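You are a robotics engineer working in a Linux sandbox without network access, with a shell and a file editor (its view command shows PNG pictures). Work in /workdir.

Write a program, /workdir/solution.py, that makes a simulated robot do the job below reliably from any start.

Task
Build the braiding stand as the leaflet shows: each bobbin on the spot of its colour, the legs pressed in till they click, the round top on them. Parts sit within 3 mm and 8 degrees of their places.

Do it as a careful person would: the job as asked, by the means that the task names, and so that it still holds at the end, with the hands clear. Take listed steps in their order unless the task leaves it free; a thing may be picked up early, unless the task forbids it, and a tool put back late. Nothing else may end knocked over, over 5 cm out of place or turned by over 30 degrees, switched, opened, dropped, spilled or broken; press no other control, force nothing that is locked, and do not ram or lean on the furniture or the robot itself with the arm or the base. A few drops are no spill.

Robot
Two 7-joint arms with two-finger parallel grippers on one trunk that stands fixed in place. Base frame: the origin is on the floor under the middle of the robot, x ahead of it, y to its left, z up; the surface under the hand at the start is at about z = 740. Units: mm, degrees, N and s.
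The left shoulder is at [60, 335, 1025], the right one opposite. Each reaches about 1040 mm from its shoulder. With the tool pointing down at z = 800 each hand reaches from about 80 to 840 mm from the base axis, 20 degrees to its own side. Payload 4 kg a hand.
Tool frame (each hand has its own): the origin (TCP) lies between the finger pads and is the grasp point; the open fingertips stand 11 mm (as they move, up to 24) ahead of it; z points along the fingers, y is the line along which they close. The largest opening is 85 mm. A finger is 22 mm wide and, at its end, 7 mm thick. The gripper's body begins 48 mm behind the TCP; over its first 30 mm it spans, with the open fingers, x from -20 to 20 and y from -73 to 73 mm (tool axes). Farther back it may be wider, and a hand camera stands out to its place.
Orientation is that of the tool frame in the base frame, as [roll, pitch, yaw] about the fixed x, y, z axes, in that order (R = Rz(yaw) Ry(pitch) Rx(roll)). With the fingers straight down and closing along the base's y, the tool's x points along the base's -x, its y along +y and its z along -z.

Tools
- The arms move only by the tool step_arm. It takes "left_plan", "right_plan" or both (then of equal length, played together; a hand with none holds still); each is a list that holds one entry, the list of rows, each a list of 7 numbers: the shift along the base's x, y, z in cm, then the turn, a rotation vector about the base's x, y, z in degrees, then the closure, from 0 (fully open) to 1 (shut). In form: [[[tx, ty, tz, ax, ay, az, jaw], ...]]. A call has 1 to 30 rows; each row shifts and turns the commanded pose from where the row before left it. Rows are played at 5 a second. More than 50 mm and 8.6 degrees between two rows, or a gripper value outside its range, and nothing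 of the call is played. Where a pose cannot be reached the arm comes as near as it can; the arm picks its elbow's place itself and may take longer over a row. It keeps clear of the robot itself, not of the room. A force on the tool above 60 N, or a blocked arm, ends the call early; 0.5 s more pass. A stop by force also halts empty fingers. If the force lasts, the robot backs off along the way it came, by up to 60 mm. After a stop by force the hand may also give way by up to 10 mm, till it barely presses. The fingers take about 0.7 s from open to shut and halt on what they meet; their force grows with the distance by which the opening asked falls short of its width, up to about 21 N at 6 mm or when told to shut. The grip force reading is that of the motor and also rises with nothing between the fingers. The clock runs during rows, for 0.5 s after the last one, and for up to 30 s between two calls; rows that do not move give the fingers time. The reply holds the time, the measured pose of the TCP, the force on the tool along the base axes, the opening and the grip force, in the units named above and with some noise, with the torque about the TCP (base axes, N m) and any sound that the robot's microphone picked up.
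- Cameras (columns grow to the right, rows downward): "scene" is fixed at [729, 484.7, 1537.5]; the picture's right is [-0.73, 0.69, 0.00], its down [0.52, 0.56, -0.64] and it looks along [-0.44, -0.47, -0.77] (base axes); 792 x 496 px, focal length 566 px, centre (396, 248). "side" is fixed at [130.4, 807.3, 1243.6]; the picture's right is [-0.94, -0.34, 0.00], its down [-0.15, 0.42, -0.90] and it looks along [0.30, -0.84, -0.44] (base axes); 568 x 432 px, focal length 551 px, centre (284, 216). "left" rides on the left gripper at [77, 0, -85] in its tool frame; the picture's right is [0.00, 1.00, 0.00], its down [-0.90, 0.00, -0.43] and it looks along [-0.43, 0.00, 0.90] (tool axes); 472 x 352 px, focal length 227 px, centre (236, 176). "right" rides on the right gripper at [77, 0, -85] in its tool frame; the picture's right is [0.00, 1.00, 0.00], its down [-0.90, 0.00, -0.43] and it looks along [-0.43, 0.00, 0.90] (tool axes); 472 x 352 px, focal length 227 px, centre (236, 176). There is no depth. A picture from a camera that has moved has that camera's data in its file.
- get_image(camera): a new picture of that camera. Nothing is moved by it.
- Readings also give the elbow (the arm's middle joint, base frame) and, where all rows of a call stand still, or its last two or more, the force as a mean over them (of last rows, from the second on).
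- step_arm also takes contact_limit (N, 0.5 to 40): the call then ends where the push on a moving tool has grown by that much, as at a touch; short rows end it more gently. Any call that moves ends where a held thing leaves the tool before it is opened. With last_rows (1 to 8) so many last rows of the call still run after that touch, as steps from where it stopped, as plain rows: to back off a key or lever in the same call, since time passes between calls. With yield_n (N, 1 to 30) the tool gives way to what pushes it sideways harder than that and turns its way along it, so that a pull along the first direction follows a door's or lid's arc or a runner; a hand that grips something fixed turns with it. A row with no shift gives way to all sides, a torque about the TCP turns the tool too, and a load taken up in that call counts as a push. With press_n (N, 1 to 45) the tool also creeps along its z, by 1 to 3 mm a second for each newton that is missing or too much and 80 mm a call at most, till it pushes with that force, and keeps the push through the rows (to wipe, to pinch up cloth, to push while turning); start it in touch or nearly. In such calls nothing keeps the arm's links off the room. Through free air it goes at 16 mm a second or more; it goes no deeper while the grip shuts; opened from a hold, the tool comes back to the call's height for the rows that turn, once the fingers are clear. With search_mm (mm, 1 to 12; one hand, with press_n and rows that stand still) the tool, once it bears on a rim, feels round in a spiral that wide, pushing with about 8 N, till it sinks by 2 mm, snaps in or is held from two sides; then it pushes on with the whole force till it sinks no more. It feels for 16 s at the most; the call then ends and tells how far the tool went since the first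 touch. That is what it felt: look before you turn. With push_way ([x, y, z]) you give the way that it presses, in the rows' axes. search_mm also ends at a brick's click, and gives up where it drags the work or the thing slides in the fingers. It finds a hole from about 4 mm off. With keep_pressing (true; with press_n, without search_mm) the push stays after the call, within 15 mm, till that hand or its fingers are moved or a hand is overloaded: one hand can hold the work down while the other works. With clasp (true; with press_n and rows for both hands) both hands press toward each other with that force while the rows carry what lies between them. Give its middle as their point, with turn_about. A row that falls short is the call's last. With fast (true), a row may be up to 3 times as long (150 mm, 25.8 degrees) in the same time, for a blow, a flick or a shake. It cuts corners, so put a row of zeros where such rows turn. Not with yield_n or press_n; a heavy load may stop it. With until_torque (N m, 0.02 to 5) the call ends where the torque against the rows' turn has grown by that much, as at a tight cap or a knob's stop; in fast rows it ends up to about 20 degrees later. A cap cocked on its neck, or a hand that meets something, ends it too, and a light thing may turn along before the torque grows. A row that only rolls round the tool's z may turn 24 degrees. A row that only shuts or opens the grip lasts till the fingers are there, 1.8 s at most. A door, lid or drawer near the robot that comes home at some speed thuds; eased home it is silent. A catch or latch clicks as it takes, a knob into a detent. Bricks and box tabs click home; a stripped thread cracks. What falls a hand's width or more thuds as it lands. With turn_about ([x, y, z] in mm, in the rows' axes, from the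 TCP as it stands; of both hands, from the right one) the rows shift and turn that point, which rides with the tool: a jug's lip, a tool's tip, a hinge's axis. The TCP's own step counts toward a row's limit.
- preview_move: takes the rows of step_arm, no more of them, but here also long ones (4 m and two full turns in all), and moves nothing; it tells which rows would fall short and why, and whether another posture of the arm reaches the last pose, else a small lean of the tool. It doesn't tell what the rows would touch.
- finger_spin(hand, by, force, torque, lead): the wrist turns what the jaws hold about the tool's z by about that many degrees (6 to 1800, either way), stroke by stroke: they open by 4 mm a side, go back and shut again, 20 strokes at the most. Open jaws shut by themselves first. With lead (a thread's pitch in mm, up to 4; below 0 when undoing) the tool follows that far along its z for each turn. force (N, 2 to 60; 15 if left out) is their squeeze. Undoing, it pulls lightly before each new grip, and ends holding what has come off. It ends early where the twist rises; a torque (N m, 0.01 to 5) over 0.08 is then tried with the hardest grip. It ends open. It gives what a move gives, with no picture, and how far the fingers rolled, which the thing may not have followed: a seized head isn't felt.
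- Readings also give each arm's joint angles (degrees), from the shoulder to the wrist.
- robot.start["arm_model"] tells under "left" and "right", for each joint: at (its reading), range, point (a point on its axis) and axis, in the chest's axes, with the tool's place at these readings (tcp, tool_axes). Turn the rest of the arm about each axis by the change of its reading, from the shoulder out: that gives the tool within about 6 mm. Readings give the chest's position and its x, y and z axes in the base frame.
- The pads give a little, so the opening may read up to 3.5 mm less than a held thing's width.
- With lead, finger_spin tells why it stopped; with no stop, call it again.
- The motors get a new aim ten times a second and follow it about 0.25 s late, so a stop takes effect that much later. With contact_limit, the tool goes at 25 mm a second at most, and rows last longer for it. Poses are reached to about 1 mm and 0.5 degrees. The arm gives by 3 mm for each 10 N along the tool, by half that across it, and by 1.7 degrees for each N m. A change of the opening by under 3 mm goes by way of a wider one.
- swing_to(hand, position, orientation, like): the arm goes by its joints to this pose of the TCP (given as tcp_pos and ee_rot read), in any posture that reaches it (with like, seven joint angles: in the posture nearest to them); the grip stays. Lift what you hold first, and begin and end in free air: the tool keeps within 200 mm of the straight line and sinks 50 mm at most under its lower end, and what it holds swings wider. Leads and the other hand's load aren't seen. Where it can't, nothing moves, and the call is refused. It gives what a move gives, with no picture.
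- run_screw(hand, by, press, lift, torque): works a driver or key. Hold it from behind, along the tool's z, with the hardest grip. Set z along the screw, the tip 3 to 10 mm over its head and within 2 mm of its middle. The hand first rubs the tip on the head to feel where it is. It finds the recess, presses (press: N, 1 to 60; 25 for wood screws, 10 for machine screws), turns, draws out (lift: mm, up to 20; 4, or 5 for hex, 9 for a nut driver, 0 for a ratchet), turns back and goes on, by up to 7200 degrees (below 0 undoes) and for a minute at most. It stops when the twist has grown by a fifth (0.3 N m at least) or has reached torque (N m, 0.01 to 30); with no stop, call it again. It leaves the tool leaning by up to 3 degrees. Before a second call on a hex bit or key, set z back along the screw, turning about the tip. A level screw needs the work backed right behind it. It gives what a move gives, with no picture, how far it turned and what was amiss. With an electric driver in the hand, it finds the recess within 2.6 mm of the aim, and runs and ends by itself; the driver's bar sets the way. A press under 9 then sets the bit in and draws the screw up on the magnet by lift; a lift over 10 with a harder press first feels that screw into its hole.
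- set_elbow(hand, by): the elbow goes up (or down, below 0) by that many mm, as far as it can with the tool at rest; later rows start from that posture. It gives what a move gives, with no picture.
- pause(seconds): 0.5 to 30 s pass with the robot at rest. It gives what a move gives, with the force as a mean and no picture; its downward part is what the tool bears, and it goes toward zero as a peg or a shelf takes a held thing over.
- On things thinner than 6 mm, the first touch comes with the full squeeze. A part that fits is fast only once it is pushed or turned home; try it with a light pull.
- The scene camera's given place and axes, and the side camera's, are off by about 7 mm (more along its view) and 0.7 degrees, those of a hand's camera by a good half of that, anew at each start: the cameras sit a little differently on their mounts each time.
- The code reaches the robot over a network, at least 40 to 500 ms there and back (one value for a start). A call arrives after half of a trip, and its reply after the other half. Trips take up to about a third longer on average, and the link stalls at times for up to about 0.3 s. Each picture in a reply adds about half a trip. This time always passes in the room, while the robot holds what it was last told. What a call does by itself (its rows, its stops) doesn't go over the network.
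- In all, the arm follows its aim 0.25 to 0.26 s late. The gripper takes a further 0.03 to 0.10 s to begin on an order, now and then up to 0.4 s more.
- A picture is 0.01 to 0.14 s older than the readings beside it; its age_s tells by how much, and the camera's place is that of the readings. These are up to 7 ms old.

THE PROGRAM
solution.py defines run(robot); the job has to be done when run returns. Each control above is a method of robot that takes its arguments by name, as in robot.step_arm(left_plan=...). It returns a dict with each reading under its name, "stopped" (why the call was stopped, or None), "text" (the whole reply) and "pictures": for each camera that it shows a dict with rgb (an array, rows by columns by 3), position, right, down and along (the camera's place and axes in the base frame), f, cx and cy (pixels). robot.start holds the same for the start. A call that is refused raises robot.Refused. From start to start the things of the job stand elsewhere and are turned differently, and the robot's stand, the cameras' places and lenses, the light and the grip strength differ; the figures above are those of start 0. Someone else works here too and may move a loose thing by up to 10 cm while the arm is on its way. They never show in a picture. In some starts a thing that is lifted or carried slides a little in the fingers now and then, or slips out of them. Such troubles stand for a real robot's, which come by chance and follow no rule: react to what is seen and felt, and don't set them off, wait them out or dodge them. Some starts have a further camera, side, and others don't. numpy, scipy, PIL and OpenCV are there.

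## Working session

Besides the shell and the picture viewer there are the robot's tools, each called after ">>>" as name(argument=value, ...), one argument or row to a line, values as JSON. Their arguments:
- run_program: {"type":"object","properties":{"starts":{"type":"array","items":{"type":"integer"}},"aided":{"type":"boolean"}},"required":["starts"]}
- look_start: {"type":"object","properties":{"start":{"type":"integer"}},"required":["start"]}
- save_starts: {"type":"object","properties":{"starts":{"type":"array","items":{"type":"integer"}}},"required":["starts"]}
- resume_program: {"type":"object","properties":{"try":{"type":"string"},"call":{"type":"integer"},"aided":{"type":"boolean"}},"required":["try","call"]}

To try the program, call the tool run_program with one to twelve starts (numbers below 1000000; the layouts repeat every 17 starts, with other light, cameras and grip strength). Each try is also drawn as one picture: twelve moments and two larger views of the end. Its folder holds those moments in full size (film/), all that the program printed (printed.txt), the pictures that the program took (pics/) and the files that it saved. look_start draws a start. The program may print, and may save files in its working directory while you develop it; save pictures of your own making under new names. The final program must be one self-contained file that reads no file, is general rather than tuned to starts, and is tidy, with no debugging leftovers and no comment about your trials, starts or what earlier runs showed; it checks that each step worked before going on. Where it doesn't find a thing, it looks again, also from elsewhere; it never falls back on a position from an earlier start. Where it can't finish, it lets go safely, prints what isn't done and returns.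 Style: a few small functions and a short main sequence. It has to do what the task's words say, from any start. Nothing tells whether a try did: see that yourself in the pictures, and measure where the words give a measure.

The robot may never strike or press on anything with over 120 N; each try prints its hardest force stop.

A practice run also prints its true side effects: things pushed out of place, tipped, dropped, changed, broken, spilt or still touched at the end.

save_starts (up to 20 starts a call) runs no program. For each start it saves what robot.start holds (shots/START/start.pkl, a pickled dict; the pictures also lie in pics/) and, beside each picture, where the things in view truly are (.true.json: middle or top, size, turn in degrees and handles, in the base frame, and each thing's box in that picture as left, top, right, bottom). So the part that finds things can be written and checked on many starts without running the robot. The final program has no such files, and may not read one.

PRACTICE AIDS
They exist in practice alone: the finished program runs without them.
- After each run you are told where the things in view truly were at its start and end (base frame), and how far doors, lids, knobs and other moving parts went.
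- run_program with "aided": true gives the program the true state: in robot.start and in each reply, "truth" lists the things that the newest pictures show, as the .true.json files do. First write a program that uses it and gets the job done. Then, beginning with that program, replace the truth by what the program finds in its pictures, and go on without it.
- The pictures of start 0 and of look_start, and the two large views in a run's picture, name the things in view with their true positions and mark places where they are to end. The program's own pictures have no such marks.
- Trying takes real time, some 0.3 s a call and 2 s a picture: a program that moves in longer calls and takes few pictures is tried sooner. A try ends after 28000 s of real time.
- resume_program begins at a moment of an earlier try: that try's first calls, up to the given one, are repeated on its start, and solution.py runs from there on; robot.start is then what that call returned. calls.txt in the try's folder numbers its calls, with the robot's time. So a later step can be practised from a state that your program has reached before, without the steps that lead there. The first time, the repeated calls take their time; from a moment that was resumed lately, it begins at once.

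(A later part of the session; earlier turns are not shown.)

```bash
cd /workdir && cat dev/a_geometry.py dev/b_shapes.py dev/c_vision.py
```

```text
"""Builds the braiding stand: counterweight, four bobbins, four legs, round top.

Units are mm, degrees and N. Poses are 4 x 4 matrices in the base frame. Things are found by
fitting their shapes to the pictures of the hand cameras, which are calibrated on the stand's base.
"""
from contextlib import suppress
from dataclasses import dataclass, field, replace
from functools import cached_property
from itertools import product

import cv2
import numpy as np
from numpy.linalg import inv, norm
from scipy.spatial.transform import Rotation

UP = np.array([0.0, 0.0, 1.0])
TABLE_Z = 740.0


class Trouble(Exception):
    """A step could not be done."""


# ---------------------------------------------------------------- geometry

def unit(v):
    return v / np.maximum(norm(v, axis=-1, keepdims=True), 1e-9)


def pose(at=(0, 0, 0), turn=(0, 0, 0)):
    """The pose with this position and this rotation vector."""
    T = np.eye(4)
    T[:3, :3] = Rotation.from_rotvec(turn, degrees=True).as_matrix()
    T[:3, 3] = at
    return T


def apply(T, points):
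    return np.asarray(points) @ T[:3, :3].T + T[:3, 3]


def spun(T, degrees):
    """T turned about its own z."""
    return T @ pose(turn=UP * degrees)


def raised(T, height):
    return pose(UP * height) @ T


def moved(T, shift=(0, 0, 0), turn=(0, 0, 0), about=(0, 0, 0)):
    """T shifted, and turned about one of its own points; both in the base's axes."""
    pivot = apply(T, about)
    return pose(pivot + shift, turn) @ pose(-pivot) @ T


def difference(A, B):
    """The shift and the rotation vector that lead from A to B."""
    turn = Rotation.from_matrix(B[:3, :3] @ A[:3, :3].T).as_rotvec(degrees=True)
    return B[:3, 3] - A[:3, 3], turn


def pointing(axis, at=(0, 0, 0)):
    """A pose with its z along the axis and its y level."""
    return pose(at, UP * np.degrees(np.arctan2(axis[1], axis[0]))) @ pose(turn=(0, angle(axis, UP), 0))


def heading(T):
    return np.degrees(np.arctan2(T[1, 0], T[0, 0]))


def angle(a, b):
    return np.degrees(np.arccos(np.clip(unit(np.asarray(a)) @ unit(np.asarray(b)), -1, 1)))


def circle(radius, count, height=0.0):
    a = np.linspace(0, 2 * np.pi, count, endpoint=False)
    return np.c_[radius * np.cos(a), radius * np.sin(a), np.full(count, height)]


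def grid(*axes):
    return np.stack(np.meshgrid(*axes, indexing="ij"), -1).reshape(-1, len(axes)).astype(float)


def box(low, high, step=1e6):
    """The corners of a box; with a step, points that fill it."""
    return grid(*[np.linspace(a, b, int(np.ceil((b - a) / step)) + 1) for a, b in zip(low, high)])


def draw_heights(canvas, blocks, to_pixels):
    """Paints the hull of each block of points with the height of its top, the highest last."""
    for block in sorted(blocks, key=lambda points: points[:, 2].max()):
        hull = cv2.convexHull(np.clip(to_pixels(block), -3000, 3000).round().astype(np.int32))
        cv2.fillConvexPoly(canvas, hull, float(block[:, 2].max()))
    return canvas


DOWN = pose(turn=(0, 180, 0))


# ---------------------------------------------------------------- shapes

@dataclass(eq=False)
class Shape:
    """What a thing looks like, in its own frame: origin in the middle of its foot, z up."""
    profile: list = ()      # (height, radius) of a turned thing
    rings: list = ()        # round edges: (x, y, height, radius)
    lines: list = ()        # straight edges: (from, to)
    paint: list = ()        # (colour, points on the surface)
    bare: list = ()         # likewise, for bare faces that tell it from things of its colour
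    blocks: list = ()       # sets of points whose hulls hold the thing
    symmetry: float = 360   # it looks the same when turned by this much
    detail: float = 2       # points on a round edge for each mm of its radius

    @cached_property
    def hull(self):
        return np.vstack(self.blocks)

    @cached_property
    def middle(self):
        return UP * self.hull[:, 2].max() / 2

    @cached_property
    def fixed_edges(self):
        pieces = [line(a, b) for a, b in self.lines]
        for *centre, radius in self.rings:
            spokes = circle(1, int(np.clip(self.detail * radius, 14, 72)))
            pieces.append(np.c_[centre + radius * spokes, np.cross(UP, spokes)])
        return np.vstack(pieces)

    def outline(self, eye):
        """Points on the edges that are seen from the eye, and the edges' directions there."""
        pieces = [self.fixed_edges]
        for (low, radius), (high, upper_radius) in zip(self.profile, self.profile[1:]):
            if radius == upper_radius and high - low > 4 and norm(eye[:2]) > 1.2 * radius:
                aside = np.arccos(radius / norm(eye[:2]))
                for a in np.arctan2(eye[1], eye[0]) + np.array([-aside, aside]):
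                    x, y = radius * np.cos(a), radius * np.sin(a)
                    pieces.append(line((x, y, low + 1), (x, y, high - 1)))
        edges = np.vstack(pieces)
        edges = edges[self.shows(edges[:, :3], eye)]
        return edges[:, :3], edges[:, 3:]

    def shows(self, points, eye, room=-0.05):
        """Which of the points the thing doesn't hide itself; with room, by a clear angle."""
        if not self.profile:
            return np.ones(len(points), bool)
        steps = np.geomspace(1.5, 60, 18)
        ray = points[:, None] + unit(eye - points)[:, None] * steps[:, None]
        radius = np.interp(ray[..., 2], *np.transpose(self.profile), left=-9, right=-9)
        return (np.hypot(ray[..., 0], ray[..., 1]) > radius + room * np.minimum(steps, 4)).all(1)


def line(a, b):
    """Points along a straight edge, with its direction."""
    way = np.subtract(b, a, dtype=float)
    points = np.linspace(a, b, int(np.clip(norm(way) / 3, 2, 32)))
    return np.c_[points, np.tile(unit(way), (len(points), 1))]


def rectangle(low, high):
    """The edges of a rectangle that has two of them along y."""
    corners = [low, (low[0], high[1], low[2]), high, (high[0], low[1], high[2])]
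    return list(zip(corners, corners[1:] + corners[:1]))


def skin(radius, *heights):
    return np.vstack([circle(radius, 16, height) for height in heights])


def rims(*rings):
    return [(0, 0, height, radius) for height, radius in rings]


def bobbin_shape(colour):
    half = [(0, 16), (2, 18), (7, 18), (9, 15.8)]
    profile = half + [(38 - height, radius) for height, radius in half[::-1]]
    return Shape(profile=profile, rings=rims(*profile, (0, 5.8), (38, 5.8)),
                 paint=[(colour, skin(15.8, 12, 17, 21, 26))], bare=[("wood", skin(11.5, 0, 38))],
                 blocks=[skin(18, 0, 38)], symmetry=0)


WEIGHT = Shape(profile=[(0, 12.7), (1.3, 14), (28, 14), (31, 4.5), (36, 4.5), (38, 8), (47, 8), (48, 7)],
               rings=rims((1.3, 14), (28, 14), (38, 8), (48, 7.2)),
               paint=[("yellow", np.vstack([skin(14, 4, 13, 22), skin(11, 29), skin(8, 42)]))],
               blocks=[skin(14, 0, 30), skin(8, 30, 48)], symmetry=0)
LEG = Shape(profile=[(0, 6), (14, 6), (14.01, 9), (193, 9), (194, 8), (194.01, 5), (199, 5), (204, 2.8)],
            rings=rims((14, 9), (24.5, 9), (193, 9), (194, 5), (204, 2.8)),
            paint=[("yellow", skin(9, 17, 21)), ("wood", skin(9, 60, 120, 180))],
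            blocks=[skin(9, low, low + 34) for low in range(0, 204, 34)], symmetry=0, detail=5)

BASE_TOP, PEG_TOP = 20, 42
SPOTS = {"red": (-70, 0), "green": (0, 70), "yellow": (70, 0), "blue": (0, -70)}
HOLES = list(product((-42, 42), repeat=2))
BASE = Shape(rings=[(*at, BASE_TOP, 21.5) for at in SPOTS.values()]
             + [(*at, BASE_TOP, 6.8) for at in HOLES] + rims((BASE_TOP, 15.3)),
             lines=rectangle((-94, -94, BASE_TOP), (94, 94, BASE_TOP)),
             paint=[(colour, circle(19, 12, BASE_TOP) + (*at, 0)) for colour, at in SPOTS.items()],
             blocks=[box((-95, -95, 0), (95, 95, BASE_TOP))]
             + [skin(4, BASE_TOP, PEG_TOP) + (*at, 0) for at in SPOTS.values()])
TOP = Shape(profile=[(0, 75), (18, 75)],
            rings=rims((0, 75), (18, 74), (18, 22.8)) + [(*at, 18, 3) for at in HOLES],
            paint=[("wood", np.vstack([circle(35, 8, 18), circle(68, 16, 18)]))],
            blocks=[skin(76, 0, 18)], symmetry=90)

MAT_TOP, BOARD_HALF = 12, np.array([155, 360])
RACK = [(x, y, 18) for y in (200, 260) for x in (20, 90)]
BOARD = Shape(lines=rectangle((-151, -356, MAT_TOP), (151, 356, MAT_TOP))
              + rectangle((0, 175, 32), (110, 285, 32)),
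              paint=[("mat", grid([-140, -60, 140], np.linspace(-345, 345, 10), [MAT_TOP]))],
              blocks=[box((*-BOARD_HALF, 0), (*BOARD_HALF, MAT_TOP)), box((0, 175, 0), (110, 285, 32))]
              + [box((-10, y - 6, 0), (140, y + 6, 24)) for y in (-293, -197)])
LEAFLET = Shape(lines=rectangle((0, -210, 0), (135, 210, 265)),
                paint=[("white", grid([3], np.linspace(-200, 200, 20), [6]))],
                blocks=[box((0.51 * low, -210, low), (195, 210, low + 19)) for low in range(0, 265, 19)])


# ---------------------------------------------------------------- pictures

COLOURS = {"red": [(-25, 18, 0.5, 1)], "yellow": [(30, 65, 0.5, 1)], "green": [(75, 165, 0.3, 1)],
           "blue": [(212, 270, 0.3, 1)], "wood": [(28, 100, 0.08, 0.45), (28, 44, 0.45, 0.7)],
           "mat": [(160, 225, 0.07, 0.4)], "white": [(-60, 300, 0, 0.17)]}      # ranges of hue and saturation


@dataclass
class Lens:
    """A camera's errors: where it sits in its given frame, and its colour cast."""
    mount: np.ndarray = field(default_factory=pose)
    cast: np.ndarray = field(default_factory=lambda: np.ones(3))


class View:
    """A hand camera's picture; hand holds the blocks of the hand that took it."""

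    def __init__(self, picture, lens, hand):
        self.rgb = picture["rgb"].astype(np.float32)
        self.image = cv2.GaussianBlur(self.rgb, (0, 0), 0.7)
        self.focus, self.centre = picture["f"], np.array([picture["cx"], picture["cy"]]) - 0.5
        axes = Rotation.from_matrix(np.transpose([picture[k] for k in ("right", "down", "along")]))
        self.given = pose(picture["position"], axes.as_rotvec(degrees=True))
        self.lens, self.hand = lens, hand
        self.prepare([])

    def prepare(self, blocks):
        """Sorts the pixels by colour, and notes up to which height the hand or the blocks hide things."""
        blank = np.zeros(self.image.shape[:2], np.float32)
        cover = draw_heights(blank.copy(), blocks, self.project)
        cover[draw_heights(blank, self.hand, self.project) > 0] = np.inf
        self.cover = cv2.dilate(cover, np.ones((3, 3)))
        hue, saturation, _ = cv2.split(cv2.cvtColor(np.float32(self.rgb / self.lens.cast), cv2.COLOR_RGB2HSV))
        hue = (hue + 60) % 360 - 60
        self.coloured = {name: np.any([(hue >= h0) & (hue < h1) & (saturation >= s0) & (saturation <= s1)
                                       for h0, h1, s0, s1 in ranges], 0) for name, ranges in COLOURS.items()}

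    @cached_property
    def edge_distance(self):
        """For eight directions, each pixel's distance from the nearest edge of that direction."""
        slopes = [cv2.Sobel(32 * np.sqrt(self.image), -1, *order) for order in ((1, 0), (0, 1))]
        strongest = np.hypot(*slopes).argmax(2)[..., None]
        dx, dy = [np.take_along_axis(slope, strongest, 2)[..., 0] for slope in slopes]
        edge = cv2.Canny(np.int16(dx), np.int16(dy), 30, 55, L2gradient=True) > 0
        way = np.arctan2(dy, dx) * 8 / np.pi
        return np.array([cv2.distanceTransform(np.uint8(~edge | (abs((way - k + 4) % 8 - 4) > 1)),
                                               cv2.DIST_L2, 3) for k in range(8)])

    @property
    def eye(self):
        return apply(self.given, self.lens.mount[:3, 3])

    def project(self, points):
        camera = self.given @ self.lens.mount
        local = (points - camera[:3, 3]) @ camera[:3, :3]
        return self.focus * local[..., :2] / np.maximum(local[..., 2:], 1.0) + self.centre

    def pixels(self, points):
        """Rows and columns of the points, and which of them are in sight."""
        u, v = np.moveaxis(self.project(points).round().astype(int), -1, 0)
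        rows, columns = self.cover.shape
        inside = (u > 2) & (u < columns - 3) & (v > 2) & (v < rows - 3)
        at = v * inside, u * inside
        return at, inside & (points[..., 2] > self.cover[at] - 4)

    def across(self, points, directions):
        """Unit vectors in the picture that are square to these edges."""
        along = unit(self.project(points + 0.1 * directions) - self.project(points))
        return along[:, ::-1] * (1, -1)


def match_edges(view, shape, T, reach):
    """For the shape's edge points: the point, the picture's edge within reach (px), its normal."""
    points, directions = shape.outline(apply(inv(T), view.eye))
    seen = view.pixels(apply(T, points))[1]
    points, directions = points[seen], directions[seen]
    if not len(points):
        return points, np.zeros((0, 2)), np.zeros((0, 2))
    start = view.project(apply(T, points))
    normal = view.across(apply(T, points), directions @ T[:3, :3].T)
    steps = np.arange(-reach - 1.25, reach + 1.3, 0.5)
    strips = (start[:, None] + steps[:, None] * normal[:, None]).astype(np.float32)
    colours = cv2.remap(view.image, strips, None, cv2.INTER_CUBIC, borderMode=cv2.BORDER_REPLICATE)
    contrast = norm(colours[:, 3:] - colours[:, :-3], axis=2)
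    before, here, after = contrast[:, :-2], contrast[:, 1:-1], contrast[:, 2:]
    offsets = steps[1:-4] + 0.75
    merit = here * (here >= np.maximum(np.maximum(before, after), 7)) * np.exp(-(offsets / reach) ** 2)
    best = np.arange(len(points)), merit.argmax(1)
    fine = 0.25 * (before - after)[best] / np.minimum((before + after - 2 * here)[best], -1e-3)
    found = merit[best] > 0
    return points[found], (start + (offsets[best[1]] + fine)[:, None] * normal)[found], normal[found]


def misses(views, matches, T):
    """How far (px) the shape's edges at pose T are from the edges matched to them."""
    return np.concatenate([((view.project(apply(T, points)) - edge) * normal).sum(1)
                           for view, (points, edge, normal) in zip(views, matches)])


def solve(residuals, count, scale):
    """Robust least squares for parameters that are each expected to lie within about 1."""
    x = np.zeros(count)
    for _ in range(6):
        r = residuals(x)
        J = np.transpose([residuals(x + step) - r for step in 1e-3 * np.eye(count)]) / 1e-3
        weighted = J.T / (1 + (r / scale) ** 2) / (1.5 + scale) ** 2
        x -= np.linalg.solve(weighted @ J + np.eye(count), weighted @ r + x)
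    return x


def fit(shape, T, views, spread, axes=np.eye(3), reaches=(4, 2.5, 1.5)):
    """The pose near T that suits the pictures best.

    spread tells how far it may shift (mm) along and turn (degrees) about each of the axes.
    """
    def varied(x):
        step = x * spread
        return moved(T, axes @ step[:3], axes @ step[3:], shape.middle)

    best = T
    for reach in reaches:
        matches = [match_edges(view, shape, best, reach) for view in views]
        best = varied(solve(lambda x: misses(views, matches, varied(x)), 6, reach / 3))
    return best


def calibrate(lens, views, bases):
    """Sets the lens's mount so that all views show one base; gives that base's pose."""
    first = bases[0]

    def varied(x):
        step = x * (4, 4, 6, 0.5, 0.5, 0.5, 8, 8, 8, 0.3, 0.3, 2)
        lens.mount = pose(step[:3], step[3:6])
        return moved(first, step[6:9], step[9:])

    for reach in (2.5, 2, 1.5):
        matches = [match_edges(view, BASE, base, reach) for view, base in zip(views, bases)]
        bases = [varied(solve(lambda x: misses(views, matches, varied(x)), 12, reach / 3))] * len(views)
    return bases[0]


def colour_cast(views, base):
    """The camera's tint, from the red, green and blue spots, which add up to a known near-grey."""
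    spots = [apply(base, circle(14, 8, BASE_TOP) + (*SPOTS[colour], 0)) for colour in ("red", "green", "blue")]
    total = sum(np.median(np.vstack([view.image[view.pixels(spot)[0]] for view in views]), 0)
                for spot in spots) / (1.05, 1, 1.08)
    return total / total.mean()


def likeness(shape, T, views, shifts=np.zeros((1, 3)), slack=0.0):
    """For each shift of T, how well the pictures show the shape's edges and paint there: 0 to 1."""
    edges, paint, bare = np.zeros((3, 2, len(shifts)))
    for view in views:
        eye = apply(inv(T), view.eye)
        points, directions = (array[::2 if slack else 1] for array in shape.outline(eye))
        normal = view.across(apply(T, points), directions @ T[:3, :3].T)
        way = np.round(np.arctan2(normal[:, 1], normal[:, 0]) * 8 / np.pi).astype(int) % 8
        at, seen = view.pixels(apply(T, points) + shifts[:, None])
        tolerance = 1 + (slack + 0.6) * view.focus / norm(eye - shape.middle)
        near = np.clip(1.5 - view.edge_distance[(way, *at)] / tolerance, 0, 1)
        edges += (near * seen).sum(1), seen.sum(1)
        for tally, faces in ((paint, shape.paint), (bare, shape.bare)):
            for colour, points in faces:
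                at, seen = view.pixels(apply(T, points[shape.shows(points, eye, 0.35)]) + shifts[:, None])
                tally += (view.coloured[colour][at] & seen).sum(1), seen.sum(1)
    return edges[0] / (edges[1] + 10) * np.sqrt((paint[0] + 0.5) / (paint[1] + 1) * (bare[0] + 2) / (bare[1] + 2))


def search(shape, views, guesses, extent, step, spread, axes=np.eye(3)):
    """The best pose within the extent (mm along the axes) of any of the guesses, and its likeness."""
    shifts = box(np.negative(extent), extent, step) @ axes.T
    scores = [likeness(shape, T, views, shifts, step / 2) for T in guesses]
    ranked = sorted(zip(scores, guesses), key=lambda pair: -pair[0].max())
    fits = [fit(shape, moved(T, shifts[score.argmax()]), views, spread, axes) for score, T in ranked[:5]]
    return max(((T, likeness(shape, T, views)[0]) for T in fits), key=lambda pair: pair[1])


def steady(near, far, margin=0.08):
    """Of two fits, the near one, unless the far one is clearly better."""
    return far if far[1] > near[1] + margin else near


def patches(colour, views, count=6):
    """The places just over the table at which the pictures agree best on this colour."""
    places = box((150, -650, TABLE_Z + 28), (850, 650, TABLE_Z + 28), 5)
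    votes, voters = np.zeros((2, len(places)))
    for view in views:
        at, seen = view.pixels(places)
        votes += seen * np.sqrt(cv2.blur(np.float32(view.coloured[colour]), (11, 11)).clip(0)[at])
        voters += seen
    votes /= voters + 1
    found = []
    while len(found) < count and votes.max() > 0.05:
        found.append(places[votes.argmax()])
        votes[norm(places - found[-1], axis=1) < 30] = 0
    return found
```

```bash
cd /workdir && cat dev/d_hand.py dev/e_scene.py
```

```text
# ---------------------------------------------------------------- the hand and the arm

def hand_boxes(width):
    """The boxes (low and high corner, tool frame) that hold a hand opened this wide."""
    tip = np.interp(width, (0, 36, 51, 70, 85), (24, 22, 20, 16, 11))
    finger = [((-11, 0, tip - 14), (11, 9, tip)), ((-11, 0, tip - 37), (11, 13, tip - 14)),
              ((-18, 0, -48), (18, 32, tip - 37))]
    fingers = [np.sort(np.add(corners, (0, width / 2, 0)) * (1, side, 1), 0)
               for corners in finger for side in (1, -1)]
    return fingers + [((-20, -70, -90), (20, 70, -48)), ((-56, -20, -125), (100, 20, -80)),
                      ((-45, -48, -175), (82, 48, -122)), ((-40, -40, -360), (40, 40, -88))]


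def hand_points(width):
    return np.vstack([box(low, high, 14 if low[2] > -50 else 21) for low, high in hand_boxes(width)])


# ---------------------------------------------------------------- what stands where

FLAT, FREE = (8, 8, 2, 0.1, 0.1, 3), (6, 6, 5, 8, 8, 8)     # how far a fit may move a thing
GLIMPSED, SEEN, SURE = 0.2, 0.3, 0.45                       # grades of likeness
LEANS = (0, 15, -15, 25, -25, 35, -35, 45, -45, 55, -55, 75, -75, 90, -90)


@dataclass
class Kind:
    """How a part is handled."""
    width: float            # between the pads
    entry: float            # how far it goes into or onto its place
    heights: tuple          # at which the pads may hold it
    leans: tuple = LEANS    # of the tool against the part's axis
    offsets: tuple = (0,)   # of the pads' middle from that axis

    def grasps(self):
        """The tool's poses in the part's frame, each with a cost."""
        for height, lean, offset, depth in product(self.heights, self.leans, self.offsets, (10, 16, 24)):
            if depth < 24 or lean > 30:
                yield (pose((0, offset, height), (0, lean, 0)) @ DOWN @ pose(UP * -depth),
                       (depth - 10) / 4 + abs(height - self.heights[0]) / 6 + abs(lean) / 10)


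@dataclass(eq=False)
class Thing:
    name: str
    shape: Shape
    kind: Kind = None
    seat: np.ndarray = None     # where it is to end, in the frame of the stand's base
    pose: np.ndarray = None     # where it last was
    lost: bool = True           # it has to be looked for
    clicked: bool = False
    done: bool = False

    @property
    def middle(self):
        return apply(self.pose, self.shape.middle)

    def variants(self):
        """Other poses that look much like the thing's own."""
        if self.shape is BASE:
            return [spun(self.pose, turn) for turn in range(-6, 7, 2)]
        if self.shape is TOP:
            return [spun(self.pose, turn) for turn in range(-45, 45, 3)]
        tilts = np.array([1, 2, 3]) * (1.5 if self.shape is LEG else 10)
        return [moved(self.pose, turn=tilt * self.pose[:3, :3] @ way, about=self.shape.middle)
                for tilt in tilts for way in circle(1, 8)]


class Relief:
    """The heights of what stands on the table."""

    def __init__(self, blocks, floor):
        heights = draw_heights(np.zeros((1000, 700), np.float32), blocks, self.cells)
        self.heights = {0: np.maximum(heights, np.float32(floor))}

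    @staticmethod
    def cells(points):
        return np.clip((points[..., :2] + (300, 1000)) / 2, 0, (699, 999))

    def under(self, points, margin=0):
        """The greatest height within the margin of each point."""
        if margin not in self.heights:
            disc = cv2.getStructuringElement(cv2.MORPH_ELLIPSE, (margin + 1, margin + 1))
            self.heights[margin] = cv2.dilate(self.heights[0], disc)
        column, row = np.moveaxis(self.cells(points).round().astype(int), -1, 0)
        return self.heights[margin][row, column]

    def overlap(self, poses, body, margin):
        """How deep the body's points reach into the relief at each of the poses."""
        points = body @ poses[:, :3, :3].transpose(0, 2, 1) + poses[:, None, :3, 3]
        return (self.under(points, margin) - points[..., 2]).max(1)


class Scene:
    def __init__(self):
        self.base, self.board = Thing("base", BASE), Thing("board", BOARD)
        self.leaflet = Thing("leaflet", LEAFLET)
        self.weight = Thing("counterweight", WEIGHT, Kind(28, 8, (24, 20)), pose(UP * 12))
        self.bobbins = [Thing(f"{colour} bobbin", bobbin_shape(colour), Kind(36, 22, (16, 19, 22)),
                              pose((*at, BASE_TOP))) for colour, at in SPOTS.items()]
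        self.legs = [Thing(f"leg {n}", LEG, Kind(18, 14, (172,))) for n in range(1, 5)]
        self.top = Thing("round top", TOP, Kind(55, 10, (14,), (0, 12, -12), (47.5, -47.5)), pose(UP * 200))
        self.things = [self.base, self.board, self.leaflet, self.top, *self.legs, *self.bobbins, self.weight]

    @property
    def parts(self):
        """In the leaflet's order."""
        return [self.weight, *self.bobbins, *self.legs, self.top]

    def to_do(self):
        return [part for part in self.parts if not part.done]

    def place_of(self, part):
        return self.base.pose @ part.seat

    def blocks(self, *without):
        return [apply(thing.pose, block) for thing in self.things
                if thing.pose is not None and thing not in without for block in thing.shape.blocks]

    def relief(self, *without, least=0):
        """As long as the tall things aren't found, they are taken to stand everywhere."""
        if self.board.lost or self.leaflet.lost:
            return Relief([], TABLE_Z + 275)
        return Relief(self.blocks(*without), self.board.pose[2, 3] + least)

    def move(self, thing, T):
        """Notes where a thing is; what has been built goes with the base."""
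        thing.pose, thing.lost = T, False
        for part in self.parts:
            if part.done:
                part.pose = self.place_of(part)

    def prepare(self, views, thing):
        blocks = self.blocks(thing, self.board)
        for view in views:
            view.prepare(blocks)

    def confirm(self, thing, views):
        """Looks for a thing where it was thought to be, and tells whether it is there."""
        self.prepare(views, thing)
        T, score = self.refine(thing, views)
        thing.lost = score < SEEN
        if not thing.lost:
            self.move(thing, T)
        return not thing.lost

    def refine(self, thing, views):
        """The pose near the thing's own that suits the pictures, and its likeness."""
        shape, T = thing.shape, thing.pose
        if shape is BASE:
            return steady(search(shape, views, [T], (0, 0, 0), 3, (2, 2, 0.5, 0.05, 0.05, 1)),
                          search(shape, views, thing.variants(), (12, 12, 0), 3, FLAT))
        others = search(shape, views, thing.variants(), (9, 9, 6), 3, FREE)
        return others if shape is TOP else steady(search(shape, views, [T], (9, 9, 6), 3, FREE), others)

    def find(self, thing, views):
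        """The thing's likeliest pose anywhere in the pictures, and its likeness."""
        self.prepare(views, thing)
        taken = [part.middle for part in self.parts if part is not thing and not part.lost]
        best = None, 0
        for guesses, extent, step in self.hunches(thing, views):
            guesses = [T for T in guesses if all(norm(apply(T, thing.shape.middle) - at) > 18 for at in taken)]
            if guesses:
                found = search(thing.shape, views, guesses, (*extent, 0), step, FREE if thing.kind else FLAT)
                best = max(best, found, key=lambda pair: pair[1])
            if best[1] > SURE:
                break
        if thing.kind and best[1]:
            best = self.refine(replace(thing, pose=best[0]), views)
        return (self.top_end_up(thing, best[0]), best[1]) if thing in self.bobbins and best[1] else best

    def hunches(self, thing, views):
        """Poses at which to seek a thing, the likeliest kind first; how far round them; in which steps."""
        if thing is self.base:
            yield [pose((*place[:2], TABLE_Z + MAT_TOP), UP * turn) @ pose((70, 0, 0))
                   for place in patches("red", views) for turn in range(0, 360, 6)], (18, 18), 6
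        elif thing is self.board:
            yield [spun(raised(self.base.pose, -MAT_TOP), turn) for turn in range(-35, 36, 5)], (140, 140), 12
        elif thing is self.leaflet:
            yield [pose((680, 0, TABLE_Z), UP * turn) for turn in range(-35, 36, 5)], (220, 300), 16
        elif thing is self.top:
            yield [self.place_of(thing)], (20, 20), 4
            yield [raised(self.board.pose, height) for height in (24, MAT_TOP, 0)], (225, 450), 9
        else:
            yield [self.board.pose @ pose(hole) for hole in RACK if thing in self.legs], (4, 4), 4
            seat = [] if thing.seat is None else [self.place_of(thing)]
            yield seat + self.rests(thing.shape, views), (12, 12), 4

    def rests(self, shape, views):
        """The ways in which a small part can stand or lie where its colour shows."""
        colour, painted = shape.paint[0]
        radius, height = shape.hull[:, 0].max(), painted[:, 2].mean()
        ground, poses = self.relief(*self.parts, self.leaflet), []
        for place in patches(colour, views):
            for level in np.unique(ground.under(place + circle(15, 6))):
                poses.append(pose((*place[:2], level)))
                poses += [pointing(way, (*place[:2], level + radius) - height * way)
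                          for way in circle(1, 72 if shape is LEG else 18)]
        return poses

    def top_end_up(self, bobbin, T):
        """A bobbin's ends look alike. Its top is the upper end, else as before, else away from the board."""
        middle = bobbin.shape.middle
        outward = self.board.pose[:3, :3] @ (apply(inv(self.board.pose) @ T, middle) / (*BOARD_HALF, np.inf)) ** 9
        top = unit(outward) if bobbin.pose is None else bobbin.pose[:3, 2]
        return T if T[:3, 2] @ (top + 2 * UP) > 0 else moved(T, turn=180 * T[:3, 1], about=middle)

    def settled(self, part):
        """The part's pose with its y level; made upright or level, and set on the ground, if it nearly is."""
        height, axis = part.kind.heights[0], part.pose[:3, 2]
        held = apply(part.pose, UP * height)
        if angle(axis, UP) < 10:
            axis = UP
        elif abs(axis[2]) < 0.05:
            axis = unit(axis * (1, 1, 0))
        T = pointing(axis, held - height * axis)
        gap = self.relief(*self.parts).under(held) - apply(T, part.shape.hull)[:, 2].min()
        return raised(T, gap) if abs(gap) < 5 else T

    def free_spot(self, part):
        """The roomiest pose in which the part can lie on the mat with its top to the side."""
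        relief, hull, spots = self.relief(part), part.shape.hull, []
        for x, y in grid(range(-120, 121, 15), range(-320, 321, 20)):
            T = pointing((0, 1 if y > 0 else -1, 0))
            T = moved(T, (x, y, 0) - apply(T, part.shape.middle))
            if (abs(apply(T, hull)[:, :2]) < BOARD_HALF - 12).all():
                T = self.board.pose @ raised(T, MAT_TOP - apply(T, hull)[:, 2].min())
                room = sum(relief.overlap(T[None], hull, margin)[0] < 3 for margin in (10, 20, 30, 50, 80))
                spots.append((room - norm(apply(T, part.shape.middle) - part.middle) / 500, T))
        return max(spots, key=lambda spot: spot[0])[1]

    def in_place(self, part):
        """Whether the part is seen down in its seat, which leaves it less play than is allowed."""
        off, doubt = inv(self.place_of(part)) @ part.pose, max(part.kind.entry / 2, 5)
        shift = apply(off, part.shape.middle) - part.shape.middle
        return norm(shift[:2]) < doubt and abs(shift[2]) < doubt and angle(off[:3, 2], UP) < 1.5 * doubt
```

```bash
cd /workdir && cat dev/f_arm.py dev/g_job.py
```

```text
# ---------------------------------------------------------------- moving an arm

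def posture(side, poses):
    """The wrist's distance from the shoulder, its bend and its roll, with the elbow up."""
    y, z, at = np.moveaxis(poses[..., :3, 1:], -1, 0)
    span = at - 310 * z - (60, 335 * side, 1025)
    reach, way = norm(span, axis=-1, keepdims=True), unit(span)
    along = (421 ** 2 - 314 ** 2 + reach ** 2) / (2 * reach)
    elbow = along * way + np.sqrt(np.maximum(421 ** 2 - along ** 2, 0)) * unit(UP - way[..., 2:] * way)
    forearm = unit(span - elbow)
    hinge = np.cross(forearm, z)
    roll = np.arctan2((np.cross(y, hinge) * z).sum(-1), -(y * hinge).sum(-1))
    return reach[..., 0], np.degrees(np.arccos((forearm * z).sum(-1))), np.degrees(roll)


def strain(side, poses):
    """0 for an easy posture, more toward the arm's limits, infinite beyond them."""
    reach, bend, roll = posture(side, poses)
    used = np.array([(reach - 640) / 80, (360 - reach) / 90, (bend - 95) / 17, (50 - bend) / 32,
                     (abs(roll) - 110) / 45]).clip(0)
    return np.where(used.max(0) < 1, 2 * (used ** 2).sum(0), np.inf)


def between(A, B, twist=0.0, step=40):
    """Even steps from A to B, which roll the tool the way round that comes nearest to twist."""
    swing = unit(np.cross(A[:3, 2], B[:3, 2])) * angle(A[:3, 2], B[:3, 2])
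    roll = heading(inv(moved(A, turn=swing)) @ B)
    roll += 360 * round((twist - roll) / 360)
    shift = B[:3, 3] - A[:3, 3]
    count = int(max(norm(shift) / step, np.hypot(norm(swing), roll) / step * 5)) + 1
    return np.array([moved(spun(A, t * roll), t * shift, t * swing) for t in np.linspace(0, 1, count + 1)])


class Arm:
    def __init__(self, robot, name, scene):
        self.robot, self.name, self.scene = robot, name, scene
        self.side = 1 if name == "left" else -1
        self.reading, self.lens = robot.start, Lens()
        self.opening = 85
        self.load = self.origin = None      # the part in the hand, and where it was taken from
        self.grip = None                    # its pose in the tool frame

    def read(self, name):
        return self.reading[f"{self.name}_{name}"]

    @property
    def pose(self):
        turn = Rotation.from_euler("xyz", self.read("ee_rot"), degrees=True)
        return pose(self.read("tcp_pos"), turn.as_rotvec(degrees=True))

    @property
    def roll(self):
        return self.side * self.read("joint angles")[6]

    def call(self, control, **arguments):
        try:
            reply = getattr(self.robot, control)(**arguments)
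        except self.robot.Refused as refusal:
            raise Trouble(f"{control} was refused: {refusal}") from refusal
        if self.load and self.load.shape is LEG and "snap" in reply["text"]:
            self.load.clicked = True
        return reply

    def plan(self, path):
        """The path as the rows of a call."""
        steps = [difference(A, B) for A, B in zip(path, path[1:])]
        rows = [[*(shift / 10).tolist(), *turn.tolist(), 1 - self.opening / 85] for shift, turn in steps]
        return {f"{self.name}_plan": [rows]}

    def play(self, path, **options):
        """Moves along the path, and tells whether a touch ended the move."""
        path = [path[0], *(T for A, B in zip(path, path[1:]) for T in between(A, B)[1:]), path[-1]]
        for first in range(0, len(path) - 1, 30):
            self.reading = self.call("step_arm", **self.plan(path[first:first + 31]), **options)
            self.check_load()
            if self.reading["stopped"] and not options:
                raise Trouble(self.reading["stopped"])
            if self.reading["stopped"]:
                return True
        return False

    def check_load(self):
        part = self.load
        if part:
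            part.pose = self.pose @ self.grip
            if "left the tool" in self.reading["text"] or self.read("gripper_width") < part.kind.width - 7:
                part.lost, self.load = True, None
                raise Trouble(f"the {part.name} slipped out of the fingers")

    def go(self, T, **options):
        return self.play(between(self.pose, T), **options)

    def set_opening(self, width):
        self.opening = min(width, 85)
        self.play([self.pose] * 4)

    def press(self, force, **options):
        self.play([self.pose] * 6, press_n=force, push_way=[0, 0, -1], **options)

    def body(self):
        """Points of the hand and of what it holds, in the tool frame."""
        points = hand_points(self.read("gripper_width"))
        return np.vstack([points, apply(self.grip, self.load.shape.hull)]) if self.load else points

    def route(self, goal, start=None):
        """Paths up, across and down to the goal: the lowest that is clear of all things."""
        start, roll = (self.pose, self.roll) if start is None else (start, posture(self.side, start)[2])
        relief, body = self.scene.relief(self.load, least=50), self.body()
        path = between(start, goal, posture(self.side, goal)[2] - roll, step=12)
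        t = np.linspace(0, 1, len(path))
        aside = np.sin(np.pi * t)[:, None] * unit(np.cross(UP, goal[:3, 3] - start[:3, 3]))
        routes = []
        for bow in (0, 70, -70, 140, -140):
            across = path.copy()
            across[:, :3, 3] += bow * aside
            needed = across[:, 2, 3] + relief.overlap(across, body, 14) + (36 if self.load else 18)
            for level in range(760, 1500, 10):
                across[:, 2, 3] = (1 - t) * max(start[2, 3], level) + t * max(goal[2, 3], level)
                if (across[:, 2, 3] > needed).all():
                    break
            too_far = max(posture(self.side, across)[0].max() - 700, 0)
            routes.append((across[:, 2, 3].mean() + abs(bow) / 3 + 10 * too_far, across))
        across = min(routes, key=lambda route: route[0])[1]
        return [between(start, across[0]), [*across[:-1:3], across[-1]], between(across[-1], goal)]

    def travel(self, goal):
        for path in self.route(goal):
            if np.abs(path[-1] - path[0]).max() > 0.01:
                self.play([self.pose, *path[1:]])

    def park(self):
        """Goes high up to its own side; there it unwinds its shoulder if that has twisted."""
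        roll, place = np.clip(self.roll, -110, 110), pose((450, 560 * self.side, 1110)) @ DOWN
        if norm(self.pose[:3, 3] - place[:3, 3]) > 10:
            self.travel(spun(place, roll - posture(self.side, place)[2]))
        if self.twisted():
            with suppress(Trouble):
                self.reading = self.call("swing_to", hand=self.name, position=self.read("tcp_pos"),
                                         orientation=self.read("ee_rot"),
                                         like=[-30, 20, 0, 75, 0, 85, float(self.side * roll)])

    def twisted(self):
        return abs(self.read("joint angles")[2]) > 60

    def can_reach(self, goal, via=None):
        path = np.vstack(self.route(goal) if via is None else self.route(via) + self.route(goal, via))
        path = path[np.linspace(0, len(path) - 1, min(len(path), 30)).round().astype(int)]
        return "short" not in self.call("preview_move", **self.plan(path))["text"]

    def aimed(self, target, distance, way, roll):
        """The pose, with the tool along way and this roll, whose camera sees the target from that far."""
        T = pointing(way)
        for _ in range(3):
            T[:3, 3] = target - T[:3, :3] @ (distance * np.array([-0.2, 0, 0.98]) + (77, 0, -85))
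            T = spun(T, roll - posture(self.side, T)[2])
        return T

    def look(self):
        picture = self.call("get_image", camera=self.name)["pictures"][self.name]
        boxes = hand_boxes(self.read("gripper_width"))[:7]
        return View(picture, self.lens, [apply(self.pose, box(*corners)) for corners in boxes])


# ---------------------------------------------------------------- looking about

def call_on(arm, arms):
    """Parks the other arm, so that this one has the table to itself."""
    for each in arms:
        if each is not arm or arm.twisted():
            each.park()


def view_from(arm, target, distance, lean, roll):
    """A picture of the target, with the tool leaning forward and inward as given, clear of all things."""
    way = (lean[0], -arm.side * lean[1], -1)
    T = arm.aimed(target, distance, way, roll * np.sign(arm.roll))
    arm.travel(raised(T, max(0, arm.scene.relief().overlap(T[None], arm.body(), 20)[0] + 20)))
    return arm.look()


def view_beside(arm, T):
    """A picture from a little to the side of this pose; with one from the pose, it tells distances."""
    aside = np.array([T @ pose((0, y, 0)) for y in (-70, 70)])
    lifts = np.maximum(arm.scene.relief(least=50).overlap(aside, arm.body(), 14) + 20, 0)
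    best = np.argmin(lifts + posture(arm.side, aside)[0] / 4)
    arm.travel(raised(aside[best], lifts[best]))
    return arm.look()


def sweep(arm, arms):
    """Pictures of this arm's half of the table."""
    call_on(arm, arms)
    return [view_from(arm, np.array([x, y * arm.side, TABLE_Z]), 420, (x / 3000, 0), 110)
            for x, y in ((330, 380), (620, 380), (620, 90), (330, 90))]


def circle_round(place, arms, arm=None, distance=350):
    """Pictures of one place from several sides; unless an arm is named, by the nearer one."""
    arm = arm or max(arms, key=lambda arm: arm.side * place[1])
    call_on(arm, arms)
    return [view_from(arm, np.array([*place[:2], TABLE_Z + MAT_TOP]), distance, lean, roll)
            for lean, roll in (((0.1, 0.45), 130), ((0.4, 0), 75), ((0, 0.1), 15), ((0.25, -0.15), 130))]


def tune(arm, views, guess):
    """Calibrates the arm's camera on pictures of the base, if they agree, and tells whether they do."""
    scene, before = arm.scene, arm.lens.mount
    scene.prepare(views, scene.base)
    T = calibrate(arm.lens, views, [search(BASE, [view], [guess], (18, 18, 0), 6, FLAT)[0] for view in views])
    if min(likeness(BASE, T, [view])[0] for view in views) < SURE:
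        arm.lens.mount = before
        return False
    arm.lens.cast = colour_cast(views, T)
    scene.move(scene.base, T)
    return True


def set_up(arm, arms):
    """Finds the base and calibrates the arm's camera on it from high up; gives the pictures taken."""
    scene = arm.scene
    for _ in range(3):
        views = sweep(arm, arms)
        T, score = max((scene.find(scene.base, [view]) for view in views), key=lambda pair: pair[1])
        if score > SEEN:
            views += circle_round(T[:3, 3], arms, arm)
            if tune(arm, views[-4:], T):
                return views
    raise Trouble(f"the {arm.name} camera doesn't find the base")


def locate(thing, arms, views=()):
    """Finds a thing in these pictures or near where it last was, else anywhere on the table."""
    scene, views = arms[0].scene, list(views) or circle_round(thing.middle, arms)
    for next_arm in [*arms, None]:
        T, score = scene.find(thing, views)
        if GLIMPSED < score < SURE:
            views += circle_round(apply(T, thing.shape.middle), arms)
            T, score = scene.find(thing, views)
        if score > (SURE if next_arm or thing is scene.base else SEEN):
            return scene.move(thing, T)
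        if next_arm:
            views += sweep(next_arm, arms)
    raise Trouble(f"the {thing.name} is nowhere to be seen")


def survey(scene, arms):
    """Finds all things; then it is safe to calibrate the cameras from close by as well."""
    taken = {arm: set_up(arm, arms) for arm in arms}
    for thing in scene.things:
        if thing.lost:
            locate(thing, arms, sum(taken.values(), []))
    for arm in arms[::-1]:
        tune(arm, taken[arm][-4:] + circle_round(scene.base.middle, arms, arm, 170), scene.base.pose)


def inspect(scene, arms):
    """Looks the stand over; a part that has left its place counts as not done."""
    views = circle_round(scene.base.middle, arms)
    if not scene.confirm(scene.base, views):
        locate(scene.base, arms, views)
    for part in [scene.weight, *scene.bobbins, scene.top]:
        part.done = scene.confirm(part, views)


# ---------------------------------------------------------------- choosing a grasp

SPARE = 14      # the fingers open this much wider than a part


def turns(T, step):
    return np.array([spun(T, degrees) for degrees in range(0, 360, step or 15)])


def effort(arm, poses, relief, body):
    """What each pose costs in strain, tilt and closeness to things; infinite where it won't do."""
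    tilt = np.degrees(np.arccos(-poses[:, 2, 2].clip(-1, 1)))
    cost = np.maximum(strain(arm.side, poses), strain(arm.side, raised(poses, 70))) + (tilt / 40) ** 2
    cost += abs(posture(arm.side, poses)[2] - arm.roll) / 400
    cost[(tilt > 60) | (abs(poses[:, 2, 1]) > 0.15)] = np.inf
    for margin, price in ((4, np.inf), (8, 2), (16, 1)):
        open_ = np.isfinite(cost)
        cost[open_] += np.where(relief.overlap(poses[open_], body, margin) > -1.5, price, 0)
    return cost


def easiest(arm, poses, costs, via=None, tries=3):
    """The cheapest of the poses that the arm can really reach, or None."""
    return next((poses[k] for k in np.argsort(costs)[:tries]
                 if np.isfinite(costs[k]) and arm.can_reach(poses[k], via)), None)


def hand_about(part):
    """Points of a hand that opens and shuts on the part."""
    return np.vstack([hand_points(part.kind.width + SPARE), hand_points(part.kind.width)])


def choose_grasp(part, goal, arms):
    """An arm and a pose from which it can bring the part to the goal; None twice if there is none."""
    scene, plans = arms[0].scene, []
    relief, body, places = scene.relief(part), hand_about(part), [turns(T, 0) for T in (scene.settled(part), goal)]
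    for arm, (grasp, cost) in product(arms, part.kind.grasps()):
        ends = [place @ grasp for place in places]
        costs = [effort(arm, poses, relief, body) for poses in ends]
        plans.append((cost + costs[0].min() + costs[1].min(), arm, ends, costs))
    for cost, arm, ends, costs in sorted(plans, key=lambda plan: plan[0])[:8]:
        if np.isfinite(cost):
            call_on(arm, arms)
            start = easiest(arm, ends[0], costs[0])
            if start is not None and easiest(arm, ends[1], costs[1], via=start) is not None:
                return arm, start
    return None, None


# ---------------------------------------------------------------- handling a part

def aim(arm, part, grasp):
    """Measures the part anew from two close places, and gives the grasp set right by that."""
    scene = arm.scene
    grip = inv(scene.settled(part)) @ grasp
    views = [view_beside(arm, raised(grasp, 70))]
    arm.travel(raised(grasp, 55))
    if not scene.confirm(part, [*views, arm.look()]):
        raise Trouble(f"the {part.name} isn't where it was")
    planned, grasp = grasp, scene.settled(part) @ grip
    if norm(difference(planned, grasp)[1]) > 12 or scene.relief(part).overlap(grasp[None], hand_about(part), 2) > 1:
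        raise Trouble(f"the {part.name} needs another grasp")
    return grasp


def pick(arm, part, grasp):
    arm.set_opening(part.kind.width + SPARE)
    grasp = aim(arm, part, grasp)
    arm.go(raised(grasp, 40))
    if arm.go(grasp, contact_limit=4):
        arm.go(raised(arm.pose, 1))
    part.lost = True
    if norm(difference(arm.pose, grasp)[0]) > 6:
        raise Trouble(f"the hand doesn't get to the {part.name}")
    arm.set_opening(0)
    if abs(arm.read("gripper_width") - part.kind.width) > 5.5:
        raise Trouble(f"the fingers didn't close on the {part.name}")
    arm.origin = part.pose if part.shape is TOP else arm.scene.settled(part)
    arm.load, arm.grip = part, inv(arm.pose) @ arm.origin
    arm.scene.move(part, arm.origin)
    if part.shape is not LEG:
        check_grip(arm, first=True)
    arm.go(raised(arm.pose, 45))


def check_grip(arm, first=False):
    """Measures how the part sits in the fingers; gives the picture.

    One picture tells little of distance. So at first the part's height is taken as known,
    and later it is taken to slide downward rather than to the side.
    """
    part, view, tool = arm.load, arm.look(), arm.pose
    arm.scene.prepare([view], part)
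    axes = np.transpose([np.cross(tool[:3, 1], UP), tool[:3, 1], UP])
    spread = (1.5, 1.5, 0.3, 0.5, 0.5, 3) if first else (0.5, 0.7, 3, 0.5, 0.3, 2)
    guesses = part.variants() if part.shape is TOP else [part.pose]
    near = search(part.shape, [view], guesses, (2, 2, 0) if first else (0, 0, 8), 2, spread, axes)
    swung = [raised(tool @ pose(turn=(0, turn, 0)) @ arm.grip, -12) for turn in range(-24, 25, 2)]
    aside = 0 if part.shape is LEG else 8
    far = search(part.shape, [view], swung, (aside, 0, 18), 2, (0.3 + aside / 3, 2, 3, 1, 2, 1), axes)
    T, score = steady(near, far, 0.17)
    if score > SEEN:
        part.pose, arm.grip = T, inv(tool) @ T
    return view


def over(arm, goal, height):
    """The tool's pose, with the least turn, that holds the part this high over the goal."""
    step = arm.load.shape.symmetry or 0.01
    return raised(spun(goal, step * round(heading(inv(goal) @ arm.load.pose) / step)), height) @ inv(arm.grip)


def roomy_pose(arm, goal):
    """The tool's pose that holds the part at the goal, turned so that the hand has room there."""
    part = arm.load
    poses = turns(goal, part.shape.symmetry) @ inv(arm.grip)
    end = easiest(arm, poses, effort(arm, raised(poses, 3), arm.scene.relief(part), hand_about(part)), tries=10)
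    if end is None:
        raise Trouble(f"there is no room for the hand that sets the {part.name} down")
    return end


def check_base(arm):
    """Measures the held part and the base in one picture."""
    if not arm.scene.confirm(arm.scene.base, [check_grip(arm)]):
        raise Trouble("the base isn't where it was")


def line_up(arm):
    """Brings the held part just over its place, steering by the pictures, or till it touches."""
    part, scene = arm.load, arm.scene
    end = roomy_pose(arm, scene.place_of(part))
    clear_of_base = pose((0, 4.5 * arm.grip[1, 3] * (part is scene.top), 0))
    arm.travel(raised(end @ clear_of_base, part.kind.entry + 40))
    check_base(arm)
    arm.travel(over(arm, scene.place_of(part), part.kind.entry + 28))
    for share in (1, 0.8, 0.6, 0.6):
        shift, turn = difference(arm.pose, over(arm, scene.place_of(part), part.kind.entry + 7))
        if arm.go(moved(arm.pose, share * shift, share * turn), contact_limit=4):
            break
        (check_grip if part is scene.top else check_base)(arm)
        off = inv(scene.place_of(part)) @ part.pose
        if norm(off[:2, 3]) < 0.9 and angle(off[:3, 2], UP) < 2:
            break


def lower(arm, goal):
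    """Lowers the held part till it bears, feeling for the way in if it stops early; tells whether it is in."""
    part = arm.load

    def is_in():
        return part.clicked or part.pose[2, 3] - goal[2, 3] < part.kind.entry / 2

    if not part.clicked:
        arm.go(raised(arm.pose, goal[2, 3] - part.pose[2, 3] - 12), contact_limit=9)
    if not is_in():
        arm.press(8, search_mm=4)
    return is_in()


def insert(arm):
    """Puts the held part into its seat, and tells whether it went home.

    A leg is pressed till it clicks; where no click is heard, a light pull tells whether it is fast.
    """
    part = arm.load
    line_up(arm)
    is_in = lower(arm, arm.scene.place_of(part))
    if part.shape is not LEG:
        return is_in
    if is_in and not part.clicked:
        arm.press(18)
    if not part.clicked:
        part.clicked = arm.go(raised(arm.pose, 12), contact_limit=4.5)
    return part.clicked


def let_go(arm):
    """Opens the fingers a little, and takes the hand up and away."""
    arm.load = None
    arm.set_opening(arm.read("gripper_width") + SPARE)
    arm.go(raised(arm.pose, 65))


def set_down(arm, goal):
    arm.travel(raised(roomy_pose(arm, goal), 30))
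    lower(arm, goal)
    let_go(arm)


def empty_hand(arm):
    """After trouble, what the hand holds goes back where it was, or else straight down till it bears."""
    if arm.load and not arm.load.clicked:
        arm.load.lost = True
        with suppress(Trouble):
            set_down(arm, arm.origin)
    if arm.opening == 0:
        arm.load = None
        if arm.read("gripper_width") > 8:
            arm.go(raised(arm.pose, TABLE_Z - arm.pose[2, 3]), contact_limit=4)
        let_go(arm)


# ---------------------------------------------------------------- the job

def turn_round(part, scene, arms):
    """Lays a part that lies awkwardly where a hand can stand it up."""
    spot = scene.free_spot(part)
    arm, grasp = choose_grasp(part, spot, arms)
    if not arm or part.pose[2, 2] > 0.7:
        part.lost = True
        raise Trouble(f"no hand can bring the {part.name} to its place")
    pick(arm, part, grasp)
    set_down(arm, spot)


def fit_in(part, scene, arms):
    """One go at taking a part and putting it in its seat."""
    arm, grasp = choose_grasp(part, scene.place_of(part), arms)
    if not arm:
        turn_round(part, scene, arms)
        raise Trouble(f"the {part.name} had to be laid another way first")
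    pick(arm, part, grasp)
    if not any(insert(arm) for _ in range(3)):
        raise Trouble(f"the {part.name} doesn't go into its place")
    let_go(arm)
    if part.shape is not LEG:
        views = [arm.look(), view_beside(arm, arm.pose)]
        if not (scene.confirm(part, views) and scene.in_place(part)):
            scene.base.lost = part.lost = True
            raise Trouble(f"the {part.name} isn't seen in its place")


def install(part, scene, arms):
    for _ in range(10):
        try:
            for thing in (scene.base, part):
                if thing.lost and not thing.clicked:
                    locate(thing, arms)
            if not (part.clicked if part.shape is LEG else scene.in_place(part)):
                fit_in(part, scene, arms)
            part.done, part.lost, part.pose = True, False, scene.place_of(part)
            return
        except Trouble as trouble:
            print(f"Trying again: {trouble}.")
            for arm in arms:
                empty_hand(arm)
    raise Trouble(f"the {part.name} can't be put in its place")


def share_out_holes(scene):
    """The leg nearest to the base goes to the farthest hole, so that none is carried over another."""
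    way = np.mean([leg.middle for leg in scene.legs], 0) - scene.base.middle
    scene.legs.sort(key=lambda leg: leg.middle @ way)
    seats = sorted((pose((*hole, 6)) for hole in HOLES), key=lambda seat: (scene.base.pose @ seat)[:3, 3] @ way)
    for leg, seat in zip(scene.legs, seats):
        leg.seat = seat


def run(robot):
    scene = Scene()
    arms = [Arm(robot, name, scene) for name in ("right", "left")]
    try:
        survey(scene, arms)
        share_out_holes(scene)
        for _ in range(3):
            for part in scene.to_do():
                install(part, scene, arms)
            inspect(scene, arms)
            if not scene.to_do():
                break
    except Trouble as trouble:
        print(f"Giving up: {trouble}.")
    with suppress(Trouble):
        call_on(None, arms)
    left = ", ".join(part.name for part in scene.to_do())
    print(f"Not in place: {left}." if left else "The braiding stand is built.")
```

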